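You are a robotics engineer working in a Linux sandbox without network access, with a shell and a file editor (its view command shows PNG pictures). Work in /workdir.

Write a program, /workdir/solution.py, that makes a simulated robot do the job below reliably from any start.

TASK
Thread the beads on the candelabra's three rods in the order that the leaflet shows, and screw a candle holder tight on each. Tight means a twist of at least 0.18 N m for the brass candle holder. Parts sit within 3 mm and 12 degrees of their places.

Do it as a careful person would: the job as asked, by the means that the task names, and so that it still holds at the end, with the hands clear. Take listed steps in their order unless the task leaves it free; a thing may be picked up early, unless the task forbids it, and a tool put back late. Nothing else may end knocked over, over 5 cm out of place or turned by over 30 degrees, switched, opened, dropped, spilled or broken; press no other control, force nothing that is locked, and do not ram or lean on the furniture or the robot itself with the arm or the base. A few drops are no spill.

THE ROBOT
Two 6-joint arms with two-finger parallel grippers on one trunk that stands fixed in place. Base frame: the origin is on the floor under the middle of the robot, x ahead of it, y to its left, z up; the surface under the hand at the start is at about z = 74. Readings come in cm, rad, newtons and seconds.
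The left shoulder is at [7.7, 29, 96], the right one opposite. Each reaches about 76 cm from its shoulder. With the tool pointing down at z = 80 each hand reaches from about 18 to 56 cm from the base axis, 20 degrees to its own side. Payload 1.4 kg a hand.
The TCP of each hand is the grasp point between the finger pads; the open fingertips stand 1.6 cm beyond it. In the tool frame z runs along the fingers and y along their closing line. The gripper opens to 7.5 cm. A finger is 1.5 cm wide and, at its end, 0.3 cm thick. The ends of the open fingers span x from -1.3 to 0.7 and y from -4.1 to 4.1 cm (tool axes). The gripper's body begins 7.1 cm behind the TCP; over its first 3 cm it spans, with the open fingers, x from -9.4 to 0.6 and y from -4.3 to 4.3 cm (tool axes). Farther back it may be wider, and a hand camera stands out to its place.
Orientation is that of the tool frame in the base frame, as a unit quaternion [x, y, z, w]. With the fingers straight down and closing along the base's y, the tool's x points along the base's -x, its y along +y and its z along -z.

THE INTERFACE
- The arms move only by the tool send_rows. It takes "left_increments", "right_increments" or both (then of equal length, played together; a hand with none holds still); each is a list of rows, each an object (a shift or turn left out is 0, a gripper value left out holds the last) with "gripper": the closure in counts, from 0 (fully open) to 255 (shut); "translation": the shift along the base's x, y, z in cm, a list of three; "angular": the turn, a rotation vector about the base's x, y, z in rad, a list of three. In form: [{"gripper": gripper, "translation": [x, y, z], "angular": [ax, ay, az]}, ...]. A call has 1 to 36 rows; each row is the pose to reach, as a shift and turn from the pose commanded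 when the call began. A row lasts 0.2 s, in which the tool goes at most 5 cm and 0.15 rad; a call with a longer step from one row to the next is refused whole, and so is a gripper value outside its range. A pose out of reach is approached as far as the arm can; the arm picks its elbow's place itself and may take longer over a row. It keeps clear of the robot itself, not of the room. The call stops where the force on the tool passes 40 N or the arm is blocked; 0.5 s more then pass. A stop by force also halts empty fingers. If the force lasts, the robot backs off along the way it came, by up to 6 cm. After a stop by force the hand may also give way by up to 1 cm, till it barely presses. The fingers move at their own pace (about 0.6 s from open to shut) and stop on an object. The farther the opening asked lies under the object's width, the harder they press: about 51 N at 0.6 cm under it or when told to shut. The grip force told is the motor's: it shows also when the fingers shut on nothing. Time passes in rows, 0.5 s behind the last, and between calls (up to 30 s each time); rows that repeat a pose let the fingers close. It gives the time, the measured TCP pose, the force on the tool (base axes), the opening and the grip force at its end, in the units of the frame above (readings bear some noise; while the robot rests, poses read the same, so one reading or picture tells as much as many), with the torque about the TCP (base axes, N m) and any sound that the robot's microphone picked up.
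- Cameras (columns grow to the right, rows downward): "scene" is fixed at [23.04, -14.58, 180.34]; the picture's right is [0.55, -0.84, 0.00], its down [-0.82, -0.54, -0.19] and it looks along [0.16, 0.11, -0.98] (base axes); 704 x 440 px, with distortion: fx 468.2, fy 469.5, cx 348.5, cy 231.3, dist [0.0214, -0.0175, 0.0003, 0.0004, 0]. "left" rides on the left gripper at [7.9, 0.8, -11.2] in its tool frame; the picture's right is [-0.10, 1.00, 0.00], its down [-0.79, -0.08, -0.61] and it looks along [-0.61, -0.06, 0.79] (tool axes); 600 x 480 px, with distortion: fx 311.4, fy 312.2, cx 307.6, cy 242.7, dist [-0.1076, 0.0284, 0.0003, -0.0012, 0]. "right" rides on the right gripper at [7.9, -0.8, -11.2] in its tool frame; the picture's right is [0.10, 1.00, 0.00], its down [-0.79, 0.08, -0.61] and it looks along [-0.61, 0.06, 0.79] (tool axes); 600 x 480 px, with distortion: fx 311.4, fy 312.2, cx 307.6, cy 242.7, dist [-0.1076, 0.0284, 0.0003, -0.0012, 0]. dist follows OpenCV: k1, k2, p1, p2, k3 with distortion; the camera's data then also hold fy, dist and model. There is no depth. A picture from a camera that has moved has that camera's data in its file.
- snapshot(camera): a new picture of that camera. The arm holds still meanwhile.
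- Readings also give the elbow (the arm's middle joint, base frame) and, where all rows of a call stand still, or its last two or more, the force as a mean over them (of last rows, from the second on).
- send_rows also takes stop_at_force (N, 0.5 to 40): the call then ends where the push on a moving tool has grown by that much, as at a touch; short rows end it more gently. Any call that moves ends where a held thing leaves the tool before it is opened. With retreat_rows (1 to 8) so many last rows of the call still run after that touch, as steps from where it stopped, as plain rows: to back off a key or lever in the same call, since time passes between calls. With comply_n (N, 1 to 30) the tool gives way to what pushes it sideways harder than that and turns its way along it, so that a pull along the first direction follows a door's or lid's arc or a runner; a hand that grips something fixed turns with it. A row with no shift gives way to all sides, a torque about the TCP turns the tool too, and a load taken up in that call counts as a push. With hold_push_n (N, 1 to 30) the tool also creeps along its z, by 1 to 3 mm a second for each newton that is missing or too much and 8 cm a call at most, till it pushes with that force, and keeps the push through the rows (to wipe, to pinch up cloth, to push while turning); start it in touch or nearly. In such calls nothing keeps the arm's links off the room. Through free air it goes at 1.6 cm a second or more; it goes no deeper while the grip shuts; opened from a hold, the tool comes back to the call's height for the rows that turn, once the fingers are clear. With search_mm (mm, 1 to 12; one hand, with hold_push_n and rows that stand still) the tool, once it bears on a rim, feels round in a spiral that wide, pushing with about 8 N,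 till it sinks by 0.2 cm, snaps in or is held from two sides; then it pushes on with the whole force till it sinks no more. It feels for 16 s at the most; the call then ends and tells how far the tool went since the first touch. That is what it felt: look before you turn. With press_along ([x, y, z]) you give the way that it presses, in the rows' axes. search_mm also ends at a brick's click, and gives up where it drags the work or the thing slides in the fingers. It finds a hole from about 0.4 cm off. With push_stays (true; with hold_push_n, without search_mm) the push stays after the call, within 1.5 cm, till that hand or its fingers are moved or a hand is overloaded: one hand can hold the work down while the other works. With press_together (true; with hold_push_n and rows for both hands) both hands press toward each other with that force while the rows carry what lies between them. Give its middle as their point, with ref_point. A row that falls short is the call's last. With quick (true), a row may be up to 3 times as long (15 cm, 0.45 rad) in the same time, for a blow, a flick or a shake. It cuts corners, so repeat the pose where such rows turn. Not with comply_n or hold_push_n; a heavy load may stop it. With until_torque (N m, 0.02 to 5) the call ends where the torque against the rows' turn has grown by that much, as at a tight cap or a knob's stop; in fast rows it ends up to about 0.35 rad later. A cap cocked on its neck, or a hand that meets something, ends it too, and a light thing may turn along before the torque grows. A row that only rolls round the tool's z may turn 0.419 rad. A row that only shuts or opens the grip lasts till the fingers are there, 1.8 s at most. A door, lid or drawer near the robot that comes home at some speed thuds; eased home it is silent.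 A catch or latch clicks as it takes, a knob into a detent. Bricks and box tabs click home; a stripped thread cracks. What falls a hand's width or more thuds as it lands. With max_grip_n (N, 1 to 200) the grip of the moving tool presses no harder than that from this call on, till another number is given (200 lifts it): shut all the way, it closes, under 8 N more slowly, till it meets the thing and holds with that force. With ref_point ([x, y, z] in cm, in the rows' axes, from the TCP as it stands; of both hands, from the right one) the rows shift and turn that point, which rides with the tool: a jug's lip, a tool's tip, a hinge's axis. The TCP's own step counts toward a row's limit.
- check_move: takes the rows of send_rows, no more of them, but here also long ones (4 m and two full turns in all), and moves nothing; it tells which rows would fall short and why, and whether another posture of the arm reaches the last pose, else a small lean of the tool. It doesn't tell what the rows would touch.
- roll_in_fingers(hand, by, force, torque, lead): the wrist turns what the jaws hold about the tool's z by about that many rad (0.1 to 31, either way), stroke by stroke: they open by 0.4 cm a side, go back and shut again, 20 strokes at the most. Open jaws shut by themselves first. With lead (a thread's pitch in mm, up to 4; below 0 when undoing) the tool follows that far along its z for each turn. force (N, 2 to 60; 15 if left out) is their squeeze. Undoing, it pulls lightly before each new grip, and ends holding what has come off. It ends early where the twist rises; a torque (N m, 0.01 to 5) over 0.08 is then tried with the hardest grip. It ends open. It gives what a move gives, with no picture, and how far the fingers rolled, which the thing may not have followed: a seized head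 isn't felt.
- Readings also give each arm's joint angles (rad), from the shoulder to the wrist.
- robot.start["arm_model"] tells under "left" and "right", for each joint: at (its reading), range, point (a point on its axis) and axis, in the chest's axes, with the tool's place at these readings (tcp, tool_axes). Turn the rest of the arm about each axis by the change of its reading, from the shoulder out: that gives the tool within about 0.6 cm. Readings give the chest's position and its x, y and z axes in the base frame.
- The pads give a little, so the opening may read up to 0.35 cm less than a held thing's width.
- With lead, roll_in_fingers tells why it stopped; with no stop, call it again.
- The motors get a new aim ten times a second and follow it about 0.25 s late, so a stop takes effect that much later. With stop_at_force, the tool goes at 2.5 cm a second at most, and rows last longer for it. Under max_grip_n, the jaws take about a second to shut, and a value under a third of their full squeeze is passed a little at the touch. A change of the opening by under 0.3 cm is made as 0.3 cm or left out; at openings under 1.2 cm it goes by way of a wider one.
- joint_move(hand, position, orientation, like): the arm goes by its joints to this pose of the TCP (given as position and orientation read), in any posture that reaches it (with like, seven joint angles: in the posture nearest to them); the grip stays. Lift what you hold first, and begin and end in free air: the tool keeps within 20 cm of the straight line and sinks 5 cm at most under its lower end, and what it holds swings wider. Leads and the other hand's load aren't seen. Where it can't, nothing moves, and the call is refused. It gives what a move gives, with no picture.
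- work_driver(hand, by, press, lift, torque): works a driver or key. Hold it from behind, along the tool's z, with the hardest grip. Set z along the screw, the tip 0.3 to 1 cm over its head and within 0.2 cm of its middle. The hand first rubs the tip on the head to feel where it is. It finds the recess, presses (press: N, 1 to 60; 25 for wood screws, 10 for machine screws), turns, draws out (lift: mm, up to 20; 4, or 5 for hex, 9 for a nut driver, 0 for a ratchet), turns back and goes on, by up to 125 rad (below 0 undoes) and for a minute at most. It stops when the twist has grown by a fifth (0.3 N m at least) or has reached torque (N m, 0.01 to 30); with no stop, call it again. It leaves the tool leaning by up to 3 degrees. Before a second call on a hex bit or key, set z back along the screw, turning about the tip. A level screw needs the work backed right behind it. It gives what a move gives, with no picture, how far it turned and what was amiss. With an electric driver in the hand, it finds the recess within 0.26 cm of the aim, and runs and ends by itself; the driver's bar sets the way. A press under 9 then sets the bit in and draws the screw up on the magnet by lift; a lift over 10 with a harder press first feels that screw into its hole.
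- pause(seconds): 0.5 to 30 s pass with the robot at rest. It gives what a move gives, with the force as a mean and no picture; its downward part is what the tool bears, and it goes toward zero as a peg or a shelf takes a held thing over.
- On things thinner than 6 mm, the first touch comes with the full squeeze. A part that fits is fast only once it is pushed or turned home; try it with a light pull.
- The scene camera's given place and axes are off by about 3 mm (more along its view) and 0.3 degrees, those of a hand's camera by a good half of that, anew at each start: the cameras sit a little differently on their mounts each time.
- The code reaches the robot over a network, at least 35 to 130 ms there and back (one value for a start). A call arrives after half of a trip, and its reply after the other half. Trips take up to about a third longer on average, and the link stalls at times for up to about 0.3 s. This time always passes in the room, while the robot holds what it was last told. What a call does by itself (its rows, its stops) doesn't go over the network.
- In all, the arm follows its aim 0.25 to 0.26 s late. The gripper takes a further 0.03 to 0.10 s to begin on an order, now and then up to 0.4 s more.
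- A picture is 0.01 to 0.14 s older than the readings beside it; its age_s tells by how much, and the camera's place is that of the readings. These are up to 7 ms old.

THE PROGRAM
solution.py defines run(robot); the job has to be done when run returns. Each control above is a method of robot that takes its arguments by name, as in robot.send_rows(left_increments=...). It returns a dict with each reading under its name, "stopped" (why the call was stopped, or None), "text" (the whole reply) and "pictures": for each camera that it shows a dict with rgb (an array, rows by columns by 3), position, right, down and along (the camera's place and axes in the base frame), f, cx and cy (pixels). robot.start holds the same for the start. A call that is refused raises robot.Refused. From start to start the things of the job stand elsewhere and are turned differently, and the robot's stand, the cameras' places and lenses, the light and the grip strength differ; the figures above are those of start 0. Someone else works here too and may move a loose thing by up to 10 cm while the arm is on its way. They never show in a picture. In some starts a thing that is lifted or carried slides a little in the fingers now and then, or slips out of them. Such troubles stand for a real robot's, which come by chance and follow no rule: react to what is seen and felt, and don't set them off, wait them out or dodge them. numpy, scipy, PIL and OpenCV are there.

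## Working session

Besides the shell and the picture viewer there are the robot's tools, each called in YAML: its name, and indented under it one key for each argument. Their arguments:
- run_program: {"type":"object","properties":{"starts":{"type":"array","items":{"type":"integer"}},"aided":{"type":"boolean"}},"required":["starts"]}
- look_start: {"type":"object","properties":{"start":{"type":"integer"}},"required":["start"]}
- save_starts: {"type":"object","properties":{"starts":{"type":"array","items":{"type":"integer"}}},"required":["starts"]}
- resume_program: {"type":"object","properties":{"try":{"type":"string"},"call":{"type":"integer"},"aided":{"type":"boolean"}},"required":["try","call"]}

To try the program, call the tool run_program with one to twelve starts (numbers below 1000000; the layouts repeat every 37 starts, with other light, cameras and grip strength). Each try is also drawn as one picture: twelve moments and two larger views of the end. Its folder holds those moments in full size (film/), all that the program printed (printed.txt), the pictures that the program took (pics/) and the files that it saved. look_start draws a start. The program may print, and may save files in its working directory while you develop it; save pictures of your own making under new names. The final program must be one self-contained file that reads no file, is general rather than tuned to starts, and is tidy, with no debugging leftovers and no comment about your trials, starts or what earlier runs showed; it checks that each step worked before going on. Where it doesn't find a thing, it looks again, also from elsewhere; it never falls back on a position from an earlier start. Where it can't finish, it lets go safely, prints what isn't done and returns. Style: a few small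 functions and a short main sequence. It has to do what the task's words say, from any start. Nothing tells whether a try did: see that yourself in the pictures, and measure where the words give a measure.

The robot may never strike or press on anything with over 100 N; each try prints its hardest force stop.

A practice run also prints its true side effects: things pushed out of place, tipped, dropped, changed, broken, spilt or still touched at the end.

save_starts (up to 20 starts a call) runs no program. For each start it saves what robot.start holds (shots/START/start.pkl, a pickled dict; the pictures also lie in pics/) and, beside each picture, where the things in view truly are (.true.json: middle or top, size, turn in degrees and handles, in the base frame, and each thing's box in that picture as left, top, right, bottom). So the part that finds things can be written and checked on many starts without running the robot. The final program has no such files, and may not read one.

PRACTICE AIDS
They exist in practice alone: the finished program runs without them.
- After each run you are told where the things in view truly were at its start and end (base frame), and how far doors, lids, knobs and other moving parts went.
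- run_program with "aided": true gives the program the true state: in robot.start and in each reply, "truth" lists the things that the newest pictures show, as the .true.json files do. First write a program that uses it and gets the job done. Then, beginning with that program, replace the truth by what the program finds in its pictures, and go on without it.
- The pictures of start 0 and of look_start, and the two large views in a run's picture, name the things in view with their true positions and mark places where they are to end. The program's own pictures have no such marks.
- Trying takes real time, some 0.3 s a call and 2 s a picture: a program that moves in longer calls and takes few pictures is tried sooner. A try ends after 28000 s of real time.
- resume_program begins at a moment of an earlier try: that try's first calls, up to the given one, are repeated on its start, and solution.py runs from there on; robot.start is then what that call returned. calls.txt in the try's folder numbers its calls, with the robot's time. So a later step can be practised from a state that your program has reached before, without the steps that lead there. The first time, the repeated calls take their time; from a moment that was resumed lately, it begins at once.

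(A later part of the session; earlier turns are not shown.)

View /workdir/pics/a.png

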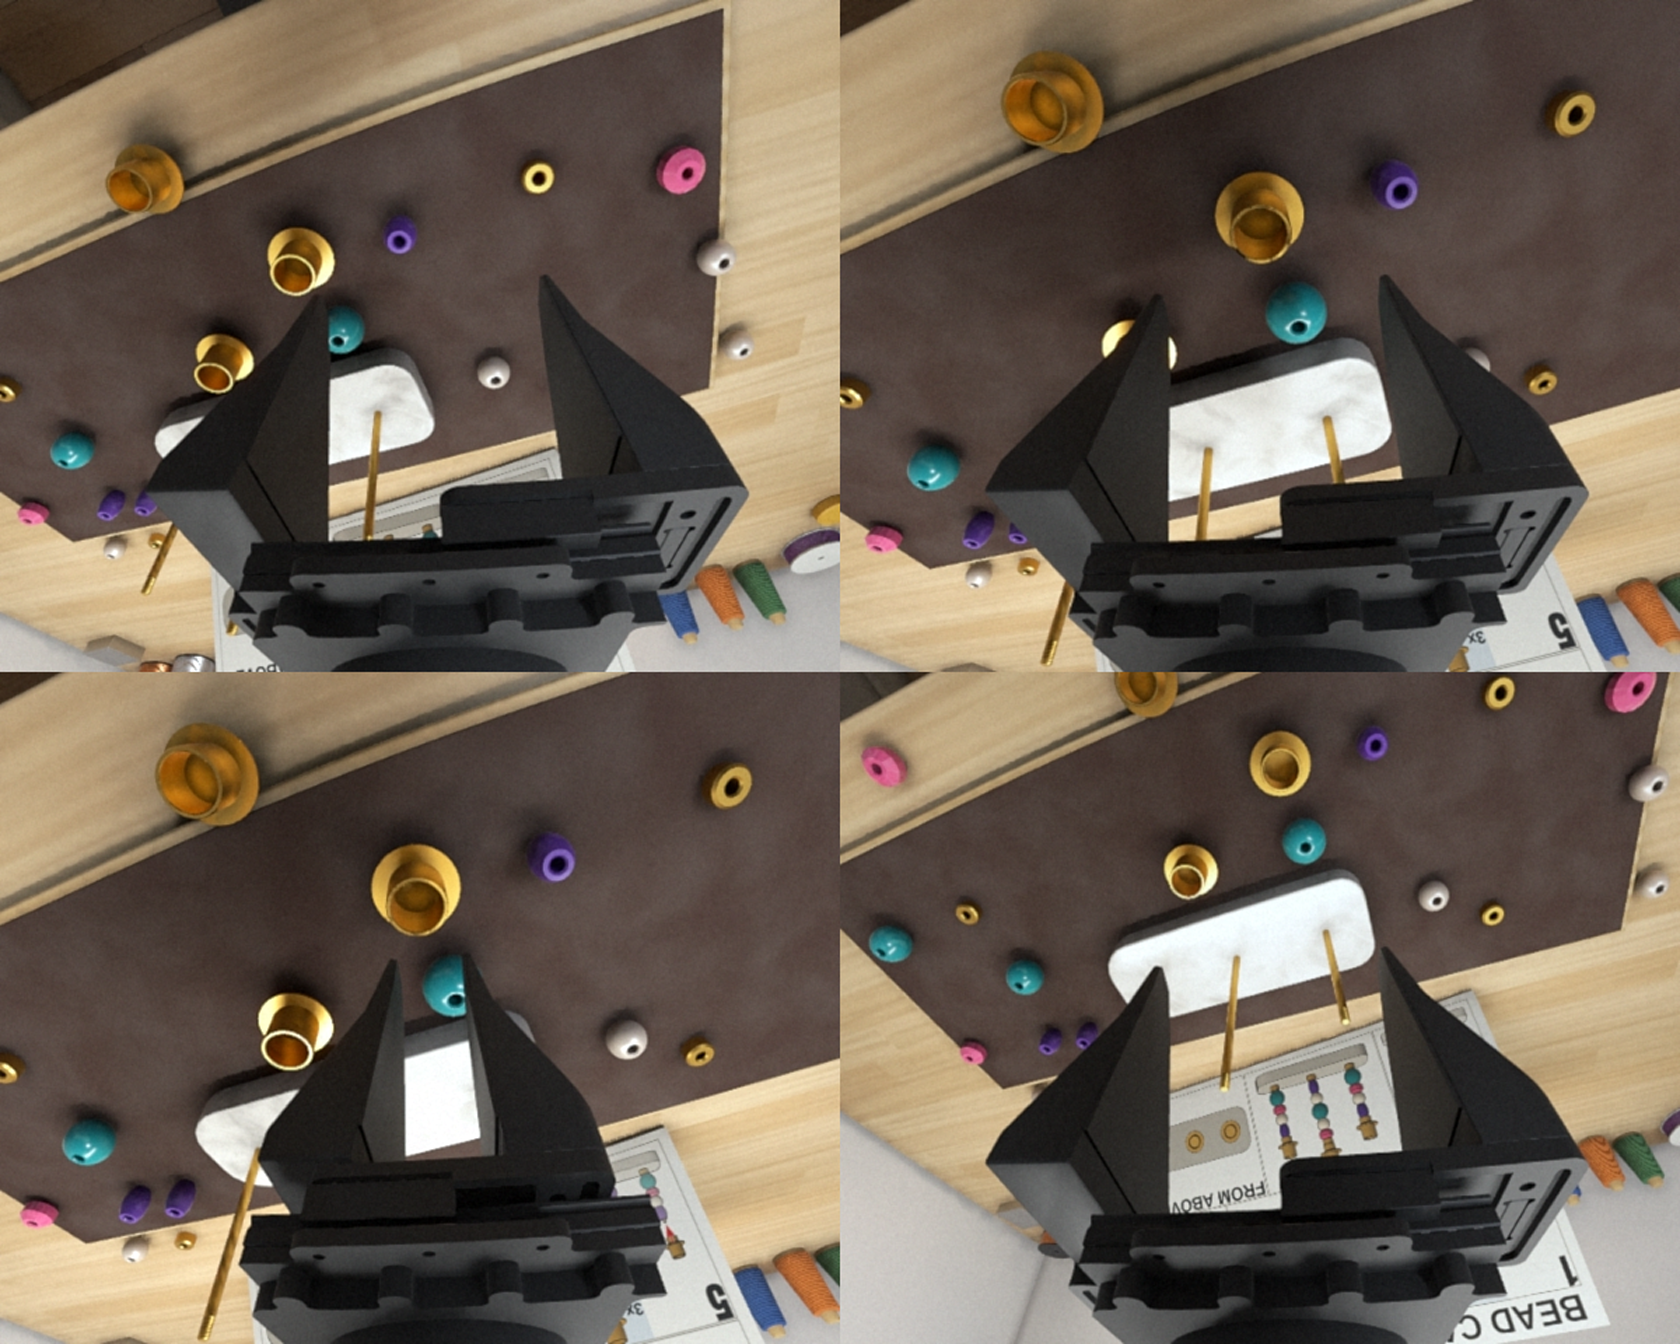

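View /workdir/runs/004_start0/film.png

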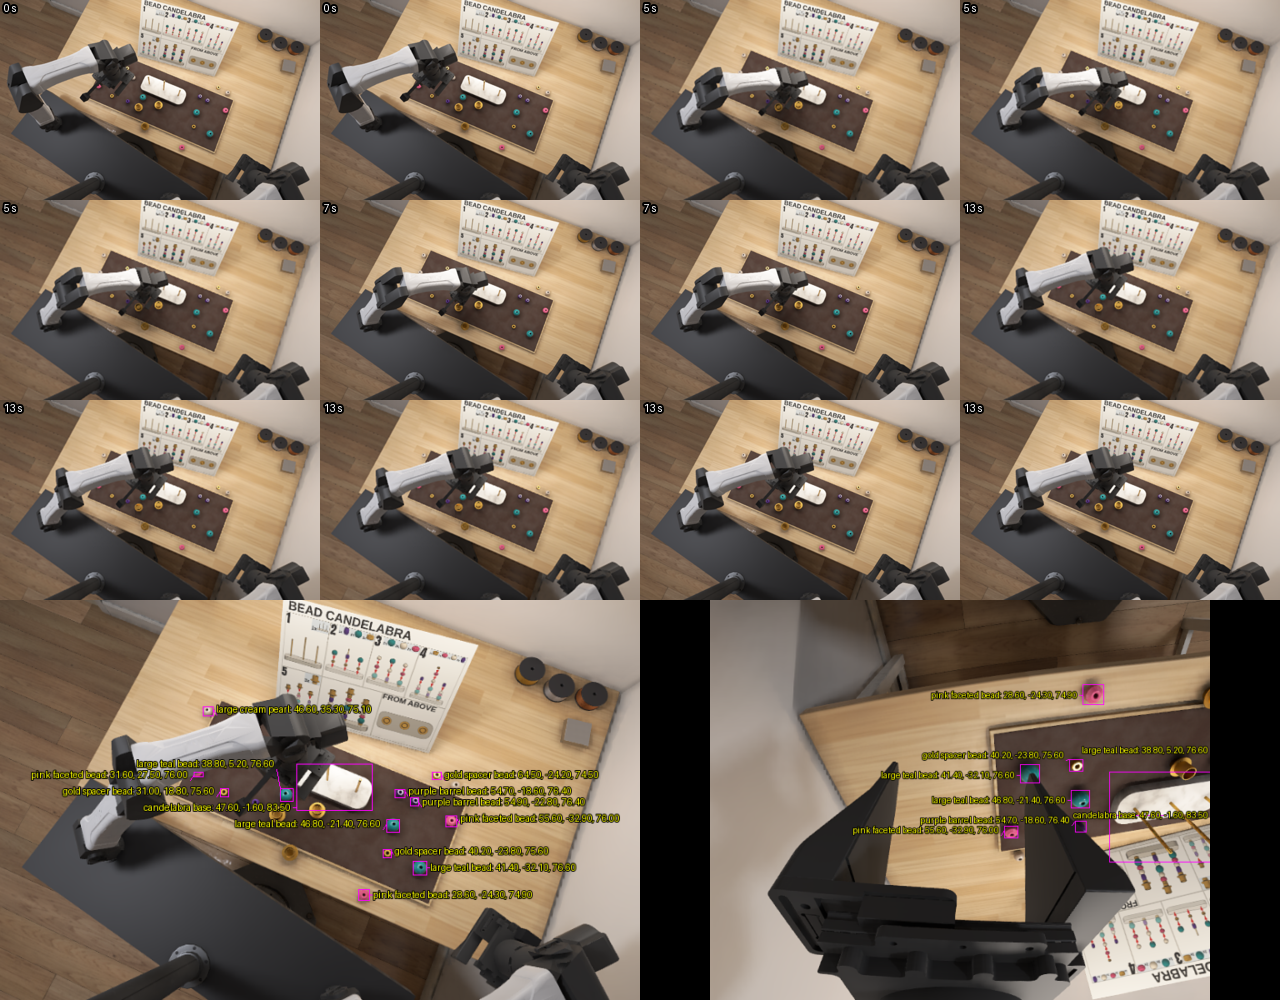

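```bash
cd /workdir; python3 -c "import torch" ; pip list 2>/dev/null | head -50; which gcc g++; cat > dev/kin.py <<'E'
import numpy as np, pickle
from scipy.spatial.transform import Rotation as Rot
np.set_printoptions(precision=3,suppress=True,linewidth=200)
def load(s): return pickle.load(open(f'/workdir/shots/{s}/start.pkl','rb'))
def rot(a,t):
    a=np.asarray(a,float); a=a/np.linalg.norm(a); return Rot.from_rotvec(a*t).as_matrix()
def at_zero(m,q):
    R=np.eye(3);t=np.zeros(3);out=[]
    for j in [0,1,3,4,5,6]:
        p=np.array(m['point'][j]);a=np.array(m['axis'][j])
        out.append((R@p+t,R@a))
        Rj=rot(a,q[j]-m['at'][j]); t=R@(p-Rj@p)+t; R=R@Rj
    return out,R@np.array(m['tcp'])+t,R@np.array(m['tool_axes']).T
if __name__=='__main__':
  for s in (0,1,2):
    d=load(s)
    for h in('left','right'):
        o,p,R=at_zero(d['arm_model'][h],[0,0,0,np.pi/2,np.pi/2,np.pi/2,0])
        print(s,h,[ (a,b) for a,b in o],p,R.ravel())
E
python3 dev/kin.py
```

```text
0 left [(array([ 6.  , 30.  , -4.09]), array([ 0.,  0., -1.])), (array([ 8.002, 29.997,  0.   ]), array([-0.,  1.,  0.])), (array([ 7.996, 29.998, 26.404]), array([-0.,  1., -0.])), (array([32.495, 30.001, 32.399]), array([-0.,  1., -0.])), (array([36.452, 29.999, 24.997]), array([ 1.,  0., -0.])), (array([32.497, 29.998, 21.468]), array([-0.,  0.,  1.]))] [28.098 29.998  8.369] [-1. -0.  0. -0.  1. -0. -0.  0. -1.]
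0 right [(array([  6.  , -30.  ,  -4.09]), array([0., 0., 1.])), (array([  8.003, -29.994,   0.   ]), array([-0.,  1.,  0.])), (array([  7.996, -29.996,  26.397]), array([-0.,  1.,  0.])), (array([ 32.504, -29.997,  32.403]), array([-0.,  1.,  0.])), (array([ 36.453, -29.998,  25.004]), array([-1., -0., -0.])), (array([ 32.503, -29.996,  21.473]), array([ 0., -0., -1.]))] [ 28.099 -29.996   8.366] [-1. -0.  0. -0.  1. -0. -0. -0. -1.]
1 left [(array([ 6.  , 30.  , -4.09]), array([ 0.,  0., -1.])), (array([ 8.004, 30.   ,  0.   ]), array([-0.,  1.,  0.])), (array([ 8.   , 30.002, 26.402]), array([-0.,  1., -0.])), (array([32.5  , 29.994, 32.401]), array([-0.,  1., -0.])), (array([36.446, 30.001, 25.   ]), array([ 1., -0., -0.])), (array([32.495, 29.996, 21.469]), array([ 0., -0.,  1.]))] [28.1   29.999  8.369] [-1.  0. -0.  0.  1.  0. -0.  0. -1.]
1 right [(array([  6.  , -30.  ,  -4.09]), array([0., 0., 1.])), (array([  7.996, -29.997,  -0.   ]), array([0., 1., 0.])), (array([  7.995, -29.999,  26.405]), array([0., 1., 0.])), (array([ 32.491, -29.996,  32.401]), array([0., 1., 0.])), (array([ 36.445, -30.004,  24.999]), array([-1.,  0., -0.])), (array([ 32.496, -29.998,  21.471]), array([ 0., -0., -1.]))] [ 28.101 -29.997   8.366] [-1. -0.  0. -0.  1. -0. -0. -0. -1.]
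2 left [(array([ 6.  , 30.  , -4.09]), array([ 0.,  0., -1.])), (array([ 7.994, 29.999,  0.   ]), array([-0.,  1.,  0.])), (array([ 7.995, 29.998, 26.402]), array([-0.,  1., -0.])), (array([32.501, 30.004, 32.401]), array([-0.,  1., -0.])), (array([36.453, 30.005, 25.005]), array([1., 0., 0.])), (array([32.503, 30.002, 21.471]), array([0., 0., 1.]))] [28.097 30.003  8.373] [-1. -0. -0. -0.  1. -0. -0. -0. -1.]
2 right [(array([  6.  , -30.  ,  -4.09]), array([0., 0., 1.])), (array([  7.999, -29.995,   0.   ]), array([0., 1., 0.])), (array([  8.   , -29.995,  26.403]), array([ 0.,  1., -0.])), (array([ 32.501, -29.996,  32.398]), array([ 0.,  1., -0.])), (array([ 36.454, -30.001,  24.999]), array([-1.,  0.,  0.])), (array([ 32.502, -29.997,  21.468]), array([-0., -0., -1.]))] [ 28.097 -29.997   8.369] [-1.  0. -0.  0.  1. -0.  0. -0. -1.]Traceback (most recent call last):
  File "<string>", line 1, in <module>
    import torch
ModuleNotFoundError: No module named 'torch'
which: no gcc in (/usr/local/sbin:/usr/local/bin:/usr/sbin:/usr/bin:/sbin:/bin)
which: no g++ in (/usr/local/sbin:/usr/local/bin:/usr/sbin:/usr/bin:/sbin:/bin)
```

```bash
cd /workdir; cat > dev/kin2.py <<'E'
import numpy as np
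from scipy.spatial.transform import Rotation as Rot
np.set_printoptions(precision=3,suppress=True,linewidth=200)
def Rx(a): c,s=np.cos(a),np.sin(a); return np.array([[1,0,0],[0,c,-s],[0,s,c]])
def Ry(a): c,s=np.cos(a),np.sin(a); return np.array([[c,0,s],[0,1,0],[-s,0,c]])
def Rz(a): c,s=np.cos(a),np.sin(a); return np.array([[c,-s,0],[s,c,0],[0,0,1]])
R0=np.diag([-1.,1,-1]); SG={'left':1,'right':-1}
def fk(h,q):
    s=SG[h]; R=Rz(-s*q[0]); p=np.array([6,30.*s,96])+R@[2,0,0]
    R=R@Ry(q[1]); p=p+R@[0,0,26.4]
    R=R@Ry(q[2]-np.pi/2); p=p+R@[24.5,0,6]
    R=R@Ry(q[3]-np.pi/2); p=p+R@[0,0,-7.4]
    R=R@Rx(s*(q[4]-np.pi/2))@Rz(s*q[5])@R0
    return p+R@[4.4,0,16.63],R
def ik(h,p,R):
    s=SG[h]; W=p-R@[4.4,0,16.63]-[6,30.*s,96]
    az=np.arctan2(W[1],W[0])
    a,b,c=Rot.from_matrix(Rz(-az)@R@R0).as_euler('YXZ')
    P=np.array([np.hypot(W[0],W[1])-2,0,W[2]])+Ry(a)@[0,0,7.4]
    L1,L2=26.4,np.hypot(24.5,6); d=np.hypot(P[0],P[2])
    if d>L1+L2: return None
    bend=np.arccos(np.clip((d*d-L1*L1-L2*L2)/(2*L1*L2),-1,1))
    q2=np.arctan2(P[0],P[2])-np.arctan2(L2*np.sin(bend),L1+L2*np.cos(bend))
    q3=bend+np.arctan2(6,24.5)
    return np.array([-s*az,q2,q3,a+np.pi-q2-q3,s*b+np.pi/2,s*c])
def tool(psi,th): return Rz(psi)@Ry(-th)@R0
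if __name__=='__main__':
    import pickle
    for s in range(3):
        d=pickle.load(open(f'/workdir/shots/{s}/start.pkl','rb'))
        for h in SG:
            q=np.delete(d[h+'_joint angles'],2); p,R=fk(h,q)
            print(p-d[h+'_position'],(Rot.from_matrix(R)*Rot.from_quat(d[h+'_orientation']).inv()).as_rotvec(), ik(h,p,R)-q)
    for z in (76,91,94,96):
      print('z',z)
      for th in (0,10,15,20,25,30,35,40,45):
        ok=[]
        for r in np.arange(5,80,.5):
            q=ik('left',np.array([6+r,30,z]),tool(0,np.radians(th)))
            if q is not None and abs(q[3])<1.42 and q[2]>0.5 and q[2]<2.95 and q[1]>-1.4: ok.append(r)
        print('  ',th,min(ok),max(ok))
E
python3 dev/kin2.py; python3 - <<'E'
import json,numpy as np
for s in range(37):
    T=json.load(open(f'/workdir/shots/{s}/pics/000_scene.true.json'))['things']
    b=T[0]; c=np.array(b['centre'][:2]); y=np.radians(b['yaw']); u=np.array([np.cos(y),np.sin(y)]); u*=np.sign(u[1])
    rods=[c+7.5*u,c,c-7.5*u]
    P=np.array([x['centre'][:2] for x in T[1:]])
    dl=np.linalg.norm(P-[6,30],axis=1); dr=np.linalg.norm(P-[6,-30],axis=1)
    print(s,'L',[round(np.linalg.norm(r-[6,30])) for r in rods],'R',[round(np.linalg.norm(r-[6,-30])) for r in rods],'nearest-arm dist',np.minimum(dl,dr).min().round(),np.minimum(dl,dr).max().round())
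E
```

```text
[ 0.007 -0.039  0.   ] [-0.    -0.002  0.   ] [ 0.  0.  0. -0.  0.  0.]
[ 0.033  0.048 -0.008] [0.001 0.001 0.002] [ 0. -0. -0.  0.  0.  0.]
[ 0.019 -0.006  0.02 ] [-0.001 -0.     0.   ] [ 0. -0.  0.  0.  0.  0.]
[-0.012 -0.02   0.022] [ 0.     0.001 -0.001] [ 0. -0.  0. -0.  0. -0.]
[ 0.011  0.012 -0.012] [ 0.001  0.    -0.001] [ 0. -0.  0. -0.  0.  0.]
[ 0.052 -0.018  0.024] [ 0.    -0.001  0.   ] [ 0. -0.  0.  0.  0.  0.]
z 76
   0 8.0 48.5
   10 12.5 52.5
   15 14.5 54.5
   20 16.5 57.0
   25 19.0 59.0
   30 21.0 61.0
   35 23.5 63.0
   40 25.5 65.0
   45 27.0 67.0
z 91
   0 5.0 43.0
   10 5.0 49.0
   15 5.0 51.0
   20 5.0 53.5
   25 5.0 55.5
   30 5.5 58.0
   35 8.0 60.0
   40 10.5 62.5
   45 13.0 64.5
z 94
   0 5.5 40.0
   10 5.5 47.0
   15 5.5 50.0
   20 5.5 52.0
   25 5.5 54.5
   30 5.5 56.5
   35 6.0 59.0
   40 9.0 61.5
   45 11.5 63.5
z 96
   0 8.0 37.5
   10 7.0 45.5
   15 6.5 48.5
   20 6.5 51.0
   25 6.0 53.5
   30 6.0 55.5
   35 6.0 58.0
   40 7.5 60.5
   45 10.0 62.5
0 L [47, 52, 58] R [54, 50, 48] nearest-arm dist 23.0 59.0
1 L [33, 36, 41] R [65, 60, 56] nearest-arm dist 20.0 52.0
2 L [47, 52, 58] R [52, 48, 45] nearest-arm dist 24.0 52.0
3 L [52, 57, 62] R [57, 53, 51] nearest-arm dist 28.0 61.0
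4 L [41, 44, 49] R [63, 58, 54] nearest-arm dist 24.0 58.0
5 L [47, 50, 55] R [55, 50, 45] nearest-arm dist 23.0 53.0
6 L [54, 58, 62] R [57, 52, 48] nearest-arm dist 24.0 63.0
7 L [34, 40, 46] R [52, 47, 43] nearest-arm dist 18.0 47.0
8 L [51, 46, 41] R [54, 47, 41] nearest-arm dist 18.0 57.0
9 L [62, 66, 71] R [52, 49, 46] nearest-arm dist 27.0 61.0
10 L [41, 44, 49] R [59, 54, 49] nearest-arm dist 21.0 50.0
11 L [49, 54, 60] R [50, 46, 44] nearest-arm dist 23.0 52.0
12 L [51, 57, 63] R [54, 51, 50] nearest-arm dist 23.0 58.0
13 L [48, 53, 57] R [50, 45, 40] nearest-arm dist 17.0 49.0
14 L [43, 46, 49] R [70, 66, 62] nearest-arm dist 23.0 65.0
15 L [46, 51, 55] R [65, 61, 58] nearest-arm dist 24.0 64.0
16 L [49, 53, 58] R [51, 47, 43] nearest-arm dist 20.0 53.0
17 L [43, 48, 54] R [47, 42, 38] nearest-arm dist 18.0 50.0
18 L [64, 66, 69] R [65, 60, 56] nearest-arm dist 35.0 69.0
19 L [60, 63, 67] R [56, 51, 47] nearest-arm dist 27.0 66.0
20 L [49, 55, 60] R [44, 40, 37] nearest-arm dist 19.0 54.0
21 L [45, 48, 52] R [58, 52, 47] nearest-arm dist 22.0 55.0
22 L [42, 45, 49] R [71, 67, 63] nearest-arm dist 23.0 68.0
23 L [38, 43, 48] R [52, 47, 42] nearest-arm dist 14.0 46.0
24 L [34, 38, 43] R [60, 55, 50] nearest-arm dist 16.0 54.0
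25 L [41, 45, 50] R [60, 55, 51] nearest-arm dist 25.0 54.0
26 L [53, 57, 62] R [58, 54, 51] nearest-arm dist 28.0 57.0
27 L [41, 46, 51] R [55, 50, 46] nearest-arm dist 19.0 55.0
28 L [51, 54, 58] R [64, 59, 55] nearest-arm dist 30.0 60.0
29 L [52, 55, 59] R [55, 50, 45] nearest-arm dist 21.0 60.0
30 L [47, 51, 56] R [61, 57, 53] nearest-arm dist 27.0 59.0
31 L [54, 58, 63] R [58, 54, 51] nearest-arm dist 28.0 58.0
32 L [45, 49, 54] R [55, 50, 46] nearest-arm dist 21.0 50.0
33 L [37, 42, 48] R [56, 52, 48] nearest-arm dist 14.0 55.0
34 L [48, 53, 59] R [54, 51, 49] nearest-arm dist 24.0 59.0
35 L [57, 61, 67] R [49, 45, 42] nearest-arm dist 29.0 59.0
36 L [53, 58, 63] R [60, 57, 55] nearest-arm dist 27.0 66.0
```

```bash
cd /workdir; cat > dev/rig.py <<'E'
import numpy as np, pickle, time
from scipy.spatial.transform import Rotation as Rot
from kin2 import *
class Rig:
    def __init__(s,robot):
        s.r=robot; s.last=robot.start; s.log=[]; s.cmd={}; s.n=0
        for h in SG: s.cmd[h]=fk(h,s.q(h))
        s.rec('start',{},robot.start)
    def q(s,h): return np.delete(s.last[h+'_joint angles'],2)
    def rec(s,name,kw,r):
        d={k:v for k,v in r.items() if k!='pictures'}
        d['pictures']={c:{a:b for a,b in p.items() if a!='rgb'} for c,p in r.get('pictures',{}).items()}
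        s.log.append(dict(n=s.n,name=name,kw=kw,r=d,cmd={h:(s.cmd[h][0].copy(),s.cmd[h][1].copy()) for h in SG},last={k:v for k,v in s.last.items() if k not in('pictures','text','truth')}))
    def call(s,name,after=None,**kw):
        r=getattr(s.r,name)(**kw); s.n+=1
        if 'time_s' in r: s.last=r
        if after: after()
        s.rec(name,kw,r)
        for k,v in r.items():
            if 'reach' in k or (k=='stopped' and v): print(s.n,k,v)
        return r
    def poses(s,h,P,g=None,**kw):
        p0,R0_=s.cmd[h]
        rows=[{'translation':(p-p0).tolist(),'angular':Rot.from_matrix(R@R0_.T).as_rotvec().tolist()} for p,R in P]
        if g is not None:
            for r in rows: r['gripper']=g
        def after(): s.cmd[h]=P[-1]
        r=s.call('send_rows',after,**{h+'_increments':rows},**kw)
        if r['stopped'] or any('reach' in k for k in r): s.cmd[h]=fk(h,s.q(h))
        return r
    def move(s,h,p,R,step=3.5,hold=0,g=None,**kw):
        p=np.array(p,float); p0,Ra=s.cmd[h]; w=Rot.from_matrix(R@Ra.T).as_rotvec()
        n=int(max(1,np.ceil(np.linalg.norm(p-p0)/step),np.ceil(np.linalg.norm(w)/0.13)))
        P=[(p0+(p-p0)*(i+1)/n,Rot.from_rotvec(w*(i+1)/n).as_matrix()@Ra) for i in range(n)]
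        P+=[P[-1]]*hold
        for i in range(0,len(P),36): r=s.poses(h,P[i:i+36],g,**kw)
        return r
    def snap(s,c): return s.call('snapshot',camera=c)['pictures'][c]
    def save(s): pickle.dump(s.log,open('log.pkl','wb'))
def radial(h,p): return np.arctan2(p[1]-30*SG[h],p[0]-6)
def okq(q): return q is not None and abs(q[3])<1.40 and 0.55<q[2]<2.7 and q[1]>-1.0 and abs(q[5])<1.9 and abs(q[4]-np.pi/2)<1.3
E
cat > solution.py <<'E'
import sys; sys.path.insert(0,'/workdir/dev')
from rig import *
def run(robot):
    g=Rig(robot); rng=np.random.default_rng(0)
    T=robot.start['truth']; B=np.array(T[0]['centre'])
    park=lambda h:(np.array([24,30*SG[h],100.]),tool(0,0.15))
    try:
      for h in SG: g.move(h,*park(h))
      g.snap('scene')
      for h in SG:
        k=0
        while k<22:
            p=np.array([B[0]+rng.uniform(-12,4),B[1]+SG[h]*rng.uniform(-8,32),rng.uniform(96,103)])
            R=tool(radial(h,p)+rng.uniform(-.8,.8),np.radians(rng.uniform(5,40)))
            if not okq(ik(h,p,R)): continue
            if np.linalg.norm(p[:2]-[6,30*SG[h]])<28: continue
            k+=1
            g.move(h,p,R); g.snap(h)
            if abs(p[1]-B[1])>26 or k%3==0:
                if abs(p[1]-B[1])>26:
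                    p2=p.copy(); p2[2]=84
                    if okq(ik(h,p2,R)):
                        g.move(h,p2,R); g.snap(h); g.move(h,p,R)
                else:
                    for d in ([.2,0,0],[.4,0,0],[.6,0,0],[.4,0,0],[.2,0,0],[0,0,0],[0,.2,0],[0,.4,0],[0,.6,0],[0,0,0]):
                        g.move(h,p+d,R)
                    g.snap(h)
        g.move(h,*park(h))
    finally: g.save()
E
```

```text
(no output)
```

run_program:
  starts: [0,5]
  aided: true

```text
start 0: the program ran to its end; ended at 214 s after 231 calls; force stops 0; side effects: none; picture: runs/005_start0/film.png
truly, at the start (base frame, cm): candelabra base middle [47.6, -1.6, 83.5], turned -80.0 degrees; gold spacer bead middle [47.3, 20.6, 75.6], turned 93.0 degrees; large teal bead middle [46.8, -21.4, 76.6], turned -117.0 degrees; pink faceted bead middle [55.6, -32.9, 76.0], turned -118.0 degrees; large cream pearl middle [46.6, 35.3, 75.1], turned -170.0 degrees; purple barrel bead middle [54.7, -18.6, 76.4], turned -24.0 degrees; gold spacer bead middle [31.0, 18.8, 75.6], turned 26.0 degrees; purple barrel bead middle [54.9, -22.8, 76.4], turned 43.0 degrees; large cream pearl middle [37.7, 30.8, 76.2], turned -159.0 degrees; large teal bead middle [41.4, -32.1, 76.6], turned 43.0 degrees; large cream pearl middle [44.8, 15.2, 76.2], turned -174.0 degrees; pink faceted bead middle [28.6, -24.3, 74.9], turned -23.0 degrees; gold spacer bead middle [64.5, -24.2, 74.5], turned 23.0 degrees; gold spacer bead middle [40.2, -23.8, 75.6], turned -162.0 degrees; large teal bead middle [38.8, 5.2, 76.6], turned -68.0 degrees; pink faceted bead middle [31.6, 27.5, 76.0], turned -73.0 degrees
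truly, at the end (base frame, cm): candelabra base middle [47.6, -1.6, 83.5], turned -80.0 degrees; gold spacer bead middle [47.3, 20.6, 75.6], turned 93.0 degrees; large teal bead middle [46.8, -21.4, 76.6], turned -117.0 degrees; pink faceted bead middle [55.6, -32.9, 76.0], turned -118.0 degrees; large cream pearl middle [46.6, 35.3, 75.1], turned -170.0 degrees; purple barrel bead middle [54.7, -18.6, 76.4], turned -24.0 degrees; gold spacer bead middle [31.0, 18.8, 75.6], turned 26.0 degrees; purple barrel bead middle [54.9, -22.8, 76.4], turned 43.0 degrees; large cream pearl middle [37.7, 30.8, 76.2], turned -159.0 degrees; large teal bead middle [41.4, -32.1, 76.6], turned 43.0 degrees; large cream pearl middle [44.8, 15.2, 76.2], turned -174.0 degrees; pink faceted bead middle [28.6, -24.3, 74.9], turned -23.0 degrees; gold spacer bead middle [64.5, -24.2, 74.5], turned 23.0 degrees; gold spacer bead middle [40.2, -23.8, 75.6], turned -162.0 degrees; large teal bead middle [38.8, 5.2, 76.6], turned -68.0 degrees; pink faceted bead middle [31.6, 27.5, 76.0], turned -73.0 degrees

start 5: the program ran to its end; ended at 249 s after 264 calls; force stops 0; side effects: none; picture: runs/005_start5/film.png
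truly, at the start (base frame, cm): candelabra base middle [46.1, -0.5, 83.5], turned -93.0 degrees; gold spacer bead middle [53.0, -6.1, 75.6], turned 51.0 degrees; large teal bead middle [52.1, -21.3, 76.6], turned -92.0 degrees; pink faceted bead middle [28.4, -27.6, 76.0], turned 40.0 degrees; large cream pearl middle [45.5, 35.8, 75.1], turned 52.0 degrees; purple barrel bead middle [33.6, -28.0, 76.4], turned -158.0 degrees; gold spacer bead middle [29.1, 22.4, 75.6], turned -21.0 degrees; purple barrel bead middle [35.6, -17.5, 76.4], turned 40.0 degrees; large cream pearl middle [29.9, 27.8, 76.2], turned 5.0 degrees; large teal bead middle [44.0, -20.1, 76.6], turned 47.0 degrees; large cream pearl middle [52.3, 22.7, 76.1], turned -93.0 degrees; pink faceted bead middle [29.9, -18.7, 76.0], turned 37.0 degrees; gold spacer bead middle [56.9, -26.9, 74.5], turned 95.0 degrees; gold spacer bead middle [56.3, -31.9, 74.5], turned -39.0 degrees; large teal bead middle [40.6, 16.3, 76.6], turned 21.0 degrees; pink faceted bead middle [54.2, 33.1, 76.0], turned 10.0 degrees
truly, at the end (base frame, cm): candelabra base middle [46.1, -0.5, 83.5], turned -93.0 degrees; gold spacer bead middle [53.0, -6.1, 75.6], turned 51.0 degrees; large teal bead middle [52.1, -21.3, 76.6], turned -92.0 degrees; pink faceted bead middle [28.4, -27.6, 76.0], turned 40.0 degrees; large cream pearl middle [45.5, 35.8, 75.1], turned 52.0 degrees; purple barrel bead middle [33.6, -28.0, 76.4], turned -158.0 degrees; gold spacer bead middle [29.1, 22.4, 75.6], turned -21.0 degrees; purple barrel bead middle [35.6, -17.5, 76.4], turned 40.0 degrees; large cream pearl middle [29.9, 27.8, 76.2], turned 5.0 degrees; large teal bead middle [44.0, -20.1, 76.6], turned 47.0 degrees; large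 cream pearl middle [52.3, 22.7, 76.1], turned -93.0 degrees; pink faceted bead middle [29.9, -18.7, 76.0], turned 37.0 degrees; gold spacer bead middle [56.9, -26.9, 74.5], turned 95.0 degrees; gold spacer bead middle [56.3, -31.9, 74.5], turned -39.0 degrees; large teal bead middle [40.6, 16.3, 76.6], turned 21.0 degrees; pink faceted bead middle [54.2, 33.1, 76.0], turned 10.0 degrees
```

```bash
cd /workdir; cat > dev/logs.py <<'E'
import pickle,numpy as np,cv2,json,os
from kin2 import *
def readlog(d): return pickle.load(open(f'/workdir/runs/{d}/log.pkl','rb'))
def views(d,cam=None):
    out=[]
    for e in readlog(d):
        for c,p in e['r']['pictures'].items():
            if cam and c!=cam: continue
            f=f'/workdir/runs/{d}/pics/{e["n"]:03d}_{c}.png'
            v=dict(p); v['file']=f; v['cam']=c; v['n']=e['n']; v['last']=e['last']; v['cmd']=e['cmd']; v['truth']=e['r'].get('truth')
            out.append(v)
    return out
def rgb(v): return cv2.imread(v['file'])[...,::-1].copy()
E
cd dev; python3 - <<'E'
from logs import *
L=readlog('005_start0')
for e in L[:60]:
    if e['name']!='send_rows': continue
    h='left' if 'left_increments' in e['kw'] else 'right'
    q=np.delete(e['r'][h+'_joint angles'],2); qc=ik(h,*e['cmd'][h])
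    print(e['n'],len(e['kw'][h+'_increments']),h[0],'dp',e['r'][h+'_position']-e['cmd'][h][0],'dq',(q-qc)*1000,'F',e['r'][h+'_ft_force'])
E
```

```text
1 6 l dp [0.08 0.08 0.26] dq [ -2.      8.53  -14.796  11.673   2.204  -2.   ] F [3.4, -1.6, 1.7]
2 5 r dp [-0.1   0.09 -0.05] dq [ 0.    -1.47   4.204  0.673 -4.796  3.   ] F [1.6, -1.3, 2.0]
4 12 l dp [0.109 0.289 0.163] dq [ -5.823 -10.393  11.347  -5.704   2.682   0.018] F [-9.1, 4.2, -3.3]
6 9 l dp [ 0.026  0.035 -0.176] dq [-3.557  4.882 -0.619  2.008 -6.597 -5.469] F [-1.2, -0.1, -1.3]
8 5 l dp [ 0.24   0.313 -0.24 ] dq [-11.292   9.302  -0.866  -5.427  -2.093  -6.053] F [5.7, -1.3, 3.7]
10 5 l dp [ 0.03   0.183 -0.11 ] dq [ -6.292  -2.669  10.5   -13.823  -0.093  -1.053] F [-0.6, -0.8, 2.4]
12 5 l dp [-0.28  -0.267 -0.42 ] dq [  7.708  -3.698  20.134 -10.427  -0.093   9.947] F [-3.9, 1.5, -3.9]
13 9 l dp [-0.083 -0.031  0.356] dq [  0.78   -1.604 -12.758  10.974  -4.61    1.155] F [-4.7, 7.0, -4.3]
15 11 l dp [-0.049 -0.338 -0.186] dq [10.914 -0.505  8.624 -5.883  4.763 10.883] F [-5.0, 1.8, -3.2]
17 6 l dp [ 0.161 -0.188  0.09 ] dq [ 7.914 -0.667 -1.884 -3.212  4.763  7.883] F [-1.7, -0.3, 1.9]
19 6 l dp [-0.019 -0.038 -0.256] dq [ 2.914  1.495  7.624 -5.883  2.763  1.883] F [-6.7, 1.2, -5.2]
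20 8 l dp [-0.125  0.343  0.274] dq [ -4.348 -18.64   17.93   -5.184   0.583   0.026] F [-7.0, 5.0, -2.8]
22 1 l dp [-0.205  0.193  0.244] dq [ -0.007 -13.142   9.528   3.038   1.458   2.221] F [-9.8, 5.5, -4.7]
23 1 l dp [-0.125  0.163  0.174] dq [ 0.316 -8.76   7.378  1.119  2.326  2.398] F [-8.4, 5.0, -3.2]
24 1 l dp [-0.055  0.153  0.134] dq [-1.378 -7.5    7.494  0.051  2.189  0.559] F [-4.0, 2.2, -2.1]
25 1 l dp [0.065 0.063 0.154] dq [-1.684  1.24  -8.622  5.119  1.326 -1.602] F [-0.7, 1.3, -1.4]
26 1 l dp [-0.055  0.153 -0.226] dq [-2.007  7.858 -6.472 10.038  1.458 -1.779] F [5.5, -3.9, 1.6]
27 1 l dp [ 0.035  0.213 -0.156] dq [ -2.348   9.36  -10.07   12.816   0.583  -3.974] F [8.9, -5.5, 2.7]
28 1 l dp [ 0.005  0.153 -0.226] dq [-2.543  9.811 -7.832  9.642  1.005 -0.407] F [4.6, -2.6, 1.7]
29 1 l dp [-0.055  0.043 -0.216] dq [ 1.279 10.189 -9.452 11.396  2.435  3.174] F [3.8, -2.7, 1.2]
30 1 l dp [-0.055 -0.037 -0.166] dq [  2.119  11.497 -14.932  15.077   3.873   4.771] F [2.1, -1.2, 0.7]
31 1 l dp [-0.105  0.203  0.044] dq [-2.348 -4.64   2.93   5.816  0.583  0.026] F [-2.1, 1.9, -1.0]
33 3 l dp [-0.094 -0.113 -0.276] dq [  1.654  -2.47   14.712 -11.359  -2.788  -5.272] F [6.8, -4.1, 2.4]
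35 8 l dp [ 0.046  0.155 -0.   ] dq [-4.326 -8.163 15.023 -8.669  0.567  1.411] F [-8.7, 6.2, -5.2]
37 3 l dp [-0.043  0.199  0.065] dq [ -3.842 -18.44   29.682 -14.243  -3.094  -4.426] F [2.6, 0.6, 0.7]
39 1 l dp [-0.033  0.089  0.045] dq [ -1.09  -13.92   24.293 -13.282  -2.366  -2.77 ] F [-3.7, 3.3, -2.1]
40 1 l dp [0.007 0.079 0.095] dq [ -1.354 -14.22   22.586 -12.188  -1.642  -2.13 ] F [-3.0, 1.9, -1.2]
41 1 l dp [-0.003  0.019  0.135] dq [ -0.636 -10.527  12.946  -8.156   1.077  -1.508] F [-1.3, 1.3, -1.0]
42 1 l dp [ 0.037  0.069 -0.195] dq [-1.354  2.78   3.586 -0.188  0.358 -2.13 ] F [10.0, -9.7, 3.6]
43 1 l dp [ 0.007  0.019 -0.255] dq [-1.09  10.08  -6.707  6.718 -0.366 -2.77 ] F [10.6, -7.5, 3.8]
44 1 l dp [ 0.047  0.139 -0.235] dq [-3.842  6.56  -2.318  3.757 -3.094 -4.426] F [3.2, -2.8, 0.6]
45 1 l dp [-0.023  0.119 -0.175] dq [-1.691 -0.052  5.012  2.144 -2.26   0.615] F [9.4, -9.9, 4.7]
46 1 l dp [-0.073  0.099 -0.285] dq [-0.522  0.852 10.33  -0.978 -1.422  1.673] F [-3.4, 2.3, -2.1]
47 1 l dp [-0.073 -0.011 -0.285] dq [ 0.665  4.333  3.517  0.453 -0.579  3.748] F [1.8, -2.8, 1.1]
48 1 l dp [0.037 0.159 0.305] dq [ -3.842 -14.44   15.682  -9.243  -3.094  -5.426] F [3.9, -3.4, 2.2]
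50 10 l dp [ 0.214 -0.166 -0.393] dq [ 2.556 16.913 -8.846 -0.006 -1.696 -0.047] F [4.7, -1.8, 1.5]
52 5 l dp [-0.046 -0.136  0.33 ] dq [  2.556 -10.728   1.875   1.913   0.304   2.953] F [1.1, -0.2, 1.9]
54 5 l dp [ 0.014 -0.046 -0.423] dq [-0.444  4.913 11.154 -8.006 -1.696 -0.047] F [-4.6, 0.0, -3.0]
55 4 l dp [-0.234 -0.019 -0.256] dq [  3.367 -11.493  25.965 -12.114   2.994   9.511] F [-4.3, 3.1, -3.9]
57 3 l dp [0.066 0.163 0.185] dq [ -5.029 -12.763  15.744 -11.712  -1.984  -0.6  ] F [-7.1, 3.3, -3.6]
59 1 l dp [0.016 0.073 0.265] dq [-3.079 -8.294  2.202 -1.354 -1.397  1.281] F [-6.6, 3.6, -2.5]
```

```bash
cd /workdir/dev; cat >> logs.py <<'E'
def project(v,P):
    P=np.atleast_2d(P); A=np.array([v['right'],v['down'],v['along']]); X=(P-v['position'])@A.T
    x,y=X[:,0]/X[:,2],X[:,1]/X[:,2]; k1,k2,p1,p2,k3=v['dist']; r2=x*x+y*y; f=1+k1*r2+k2*r2*r2+k3*r2**3
    xd=x*f+2*p1*x*y+p2*(r2+2*x*x); yd=y*f+p1*(r2+2*y*y)+2*p2*x*y
    return np.stack([xd*v['f']+v['cx'],yd*v['fy']+v['cy']],1),X[:,2]
def sheet(ims,cols,name,scale=1):
    h,w=ims[0].shape[:2]
    ims=[cv2.resize(i,(w,h)) if i.shape[:2]!=(h,w) else i for i in ims]
    while len(ims)%cols: ims.append(np.zeros_like(ims[0]))
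    m=np.vstack([np.hstack(ims[i:i+cols]) for i in range(0,len(ims),cols)])
    if scale!=1: m=cv2.resize(m,None,fx=scale,fy=scale,interpolation=cv2.INTER_CUBIC if scale>1 else cv2.INTER_AREA)
    cv2.imwrite('/workdir/pics/'+name+'.png',m[...,::-1])
E
python3 - <<'E'
from logs import *
T=readlog('005_start5')[0]['r']['truth']
ims=[]
V=[v for v in views('005_start5') if v['cam']!='scene']
for v in V[2::6][:12]:
    im=rgb(v)
    uv,z=project(v,[t['centre'] for t in T[1:]])
    for p in uv: cv2.drawMarker(im,tuple(int(a) for a in np.clip(p,-99,999)),(255,0,0),cv2.MARKER_CROSS,8)
    ims.append(im)
sheet(ims[:9],3,'a')
E
```

```text
[ WARN:0@0.236] global loadsave.cpp:275 findDecoder imread_('/workdir/runs/005_start5/pics/018_left.png'): can't open/read file: check file path/integrity
Traceback (most recent call last):
  File "<stdin>", line 6, in <module>
  File "/workdir/dev/logs.py", line 13, in rgb
    def rgb(v): return cv2.imread(v['file'])[...,::-1].copy()
                       ~~~~~~~~~~~~~~~~~~~~~^^^^^^^^^^
TypeError: 'NoneType' object is not subscriptable
```

View /workdir/pics/a.png

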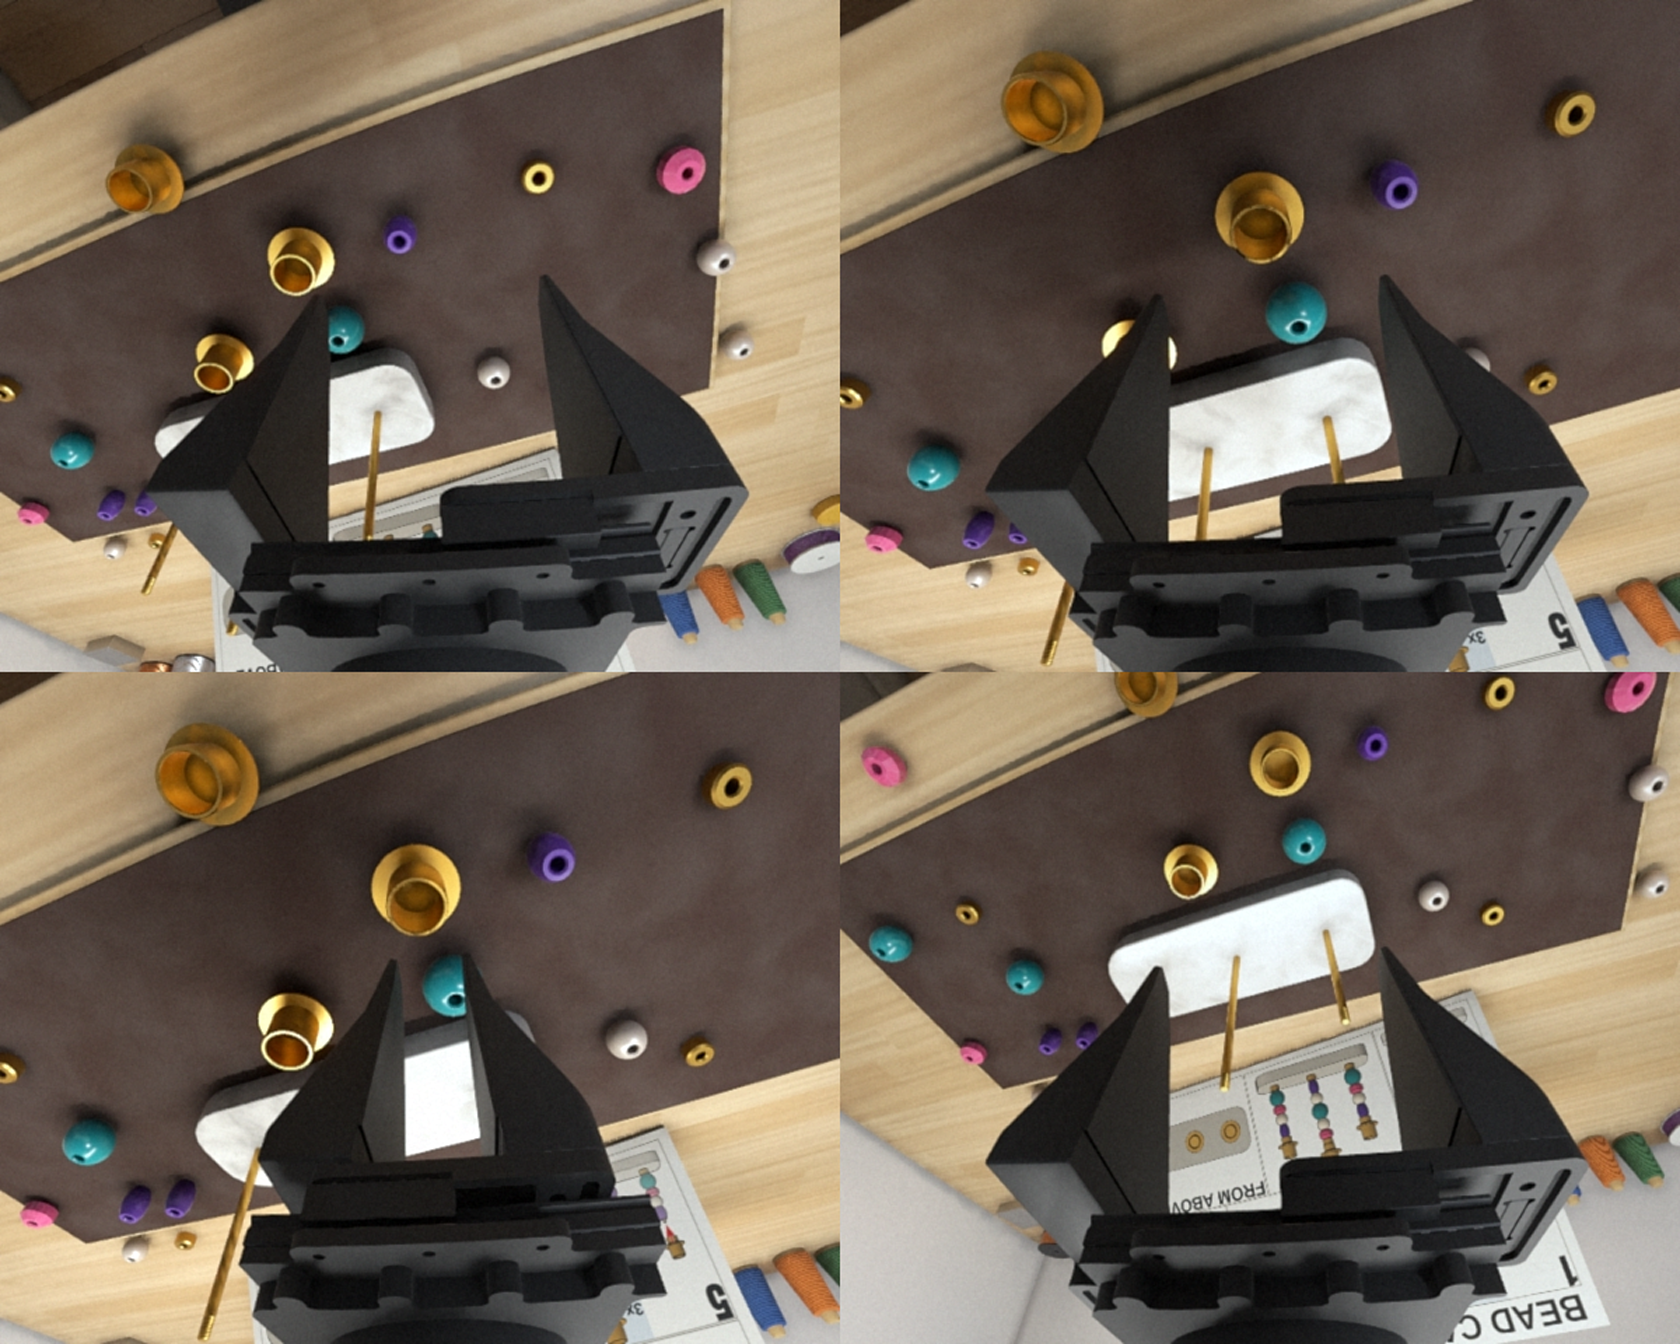

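```bash
cd /workdir/dev; ls ../runs/005_start5/pics/*.png | xargs -n1 basename | tr '\n' ' '; python3 -c "
from logs import *
print([(v['n'],v['cam']) for v in views('005_start5')])"; df -h /workdir; du -sh ../runs
```

```text
000_left.png 000_right.png 000_scene.png 003_scene.png 005_left.png 008_left.png 010_left.png 012_left.png 016_left.png 019_left.png 021_left.png 025_left.png 037_left.png 039_left.png 042_left.png 044_left.png 056_left.png 059_left.png 061_left.png 063_left.png 067_left.png 079_left.png 082_left.png 084_left.png 087_left.png 089_left.png 093_left.png 095_left.png 098_left.png 101_left.png 114_left.png 116_left.png 118_left.png 122_left.png 124_left.png 137_left.png 139_left.png 143_right.png 145_right.png 147_right.png 151_right.png 163_right.png 165_right.png 168_right.png 170_right.png 173_right.png 185_right.png 188_right.png 190_right.png 192_right.png 204_right.png 206_right.png 208_right.png 211_right.png 214_right.png 226_right.png 228_right.png 230_right.png 234_right.png 236_right.png 248_right.png 250_right.png 252_right.png 254_right.png 257_right.png 269_right.png 271_right.png 274_right.png 276_right.png 279_right.png 291_right.png 293_right.png 295_right.png [(0, 'scene'), (0, 'right'), (0, 'left'), (3, 'scene'), (5, 'left'), (7, 'left'), (9, 'left'), (11, 'left'), (14, 'left'), (16, 'left'), (18, 'left'), (21, 'left'), (32, 'left'), (34, 'left'), (36, 'left'), (38, 'left'), (49, 'left'), (51, 'left'), (53, 'left'), (55, 'left'), (58, 'left'), (69, 'left'), (71, 'left'), (73, 'left'), (75, 'left'), (77, 'left'), (80, 'left'), (82, 'left'), (84, 'left'), (87, 'left'), (98, 'left'), (100, 'left'), (102, 'left'), (105, 'left'), (107, 'left'), (118, 'left'), (120, 'left'), (123, 'right'), (125, 'right'), (127, 'right'), (130, 'right'),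 (141, 'right'), (143, 'right'), (145, 'right'), (147, 'right'), (150, 'right'), (161, 'right'), (163, 'right'), (165, 'right'), (167, 'right'), (178, 'right'), (180, 'right'), (182, 'right'), (184, 'right'), (187, 'right'), (198, 'right'), (200, 'right'), (202, 'right'), (205, 'right'), (207, 'right'), (218, 'right'), (220, 'right'), (222, 'right'), (224, 'right'), (227, 'right'), (238, 'right'), (240, 'right'), (242, 'right'), (244, 'right'), (247, 'right'), (258, 'right'), (260, 'right'), (262, 'right')]
Filesystem      Size  Used Avail Use% Mounted on
/dev/vda        252G  1.6G   80G   2% /
77M	../runs
```

```bash
cd /workdir/dev; python3 - <<'E'
import re
s=open('logs.py').read()
s=s.replace("""    out=[]
    for e in readlog(d):
        for c,p in e['r']['pictures'].items():
            if cam and c!=cam: continue
            f=f'/workdir/runs/{d}/pics/{e["n"]:03d}_{c}.png'
""","""    out=[]; import glob
    F={c:sorted(glob.glob(f'/workdir/runs/{d}/pics/*_{c}.png'),key=lambda f:int(os.path.basename(f).split('_')[0])) for c in('left','right','scene')}
    for e in readlog(d):
        for c,p in e['r']['pictures'].items():
            f=F[c].pop(0)
            if cam and c!=cam: continue
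""")
open('logs.py','w').write(s)
E
python3 - <<'E'
from logs import *
T=readlog('005_start5')[0]['r']['truth']
ims=[]
V=[v for v in views('005_start5') if v['cam']!='scene']
for v in V[2::8][:12]:
    im=rgb(v)
    uv,z=project(v,[t['centre'] for t in T[1:]])
    for p in uv: cv2.drawMarker(im,tuple(int(a) for a in np.clip(p,-99,999)),(255,0,0),cv2.MARKER_CROSS,8)
    ims.append(im)
sheet(ims[:9],3,'a')
E
```

```text
(no output)
```

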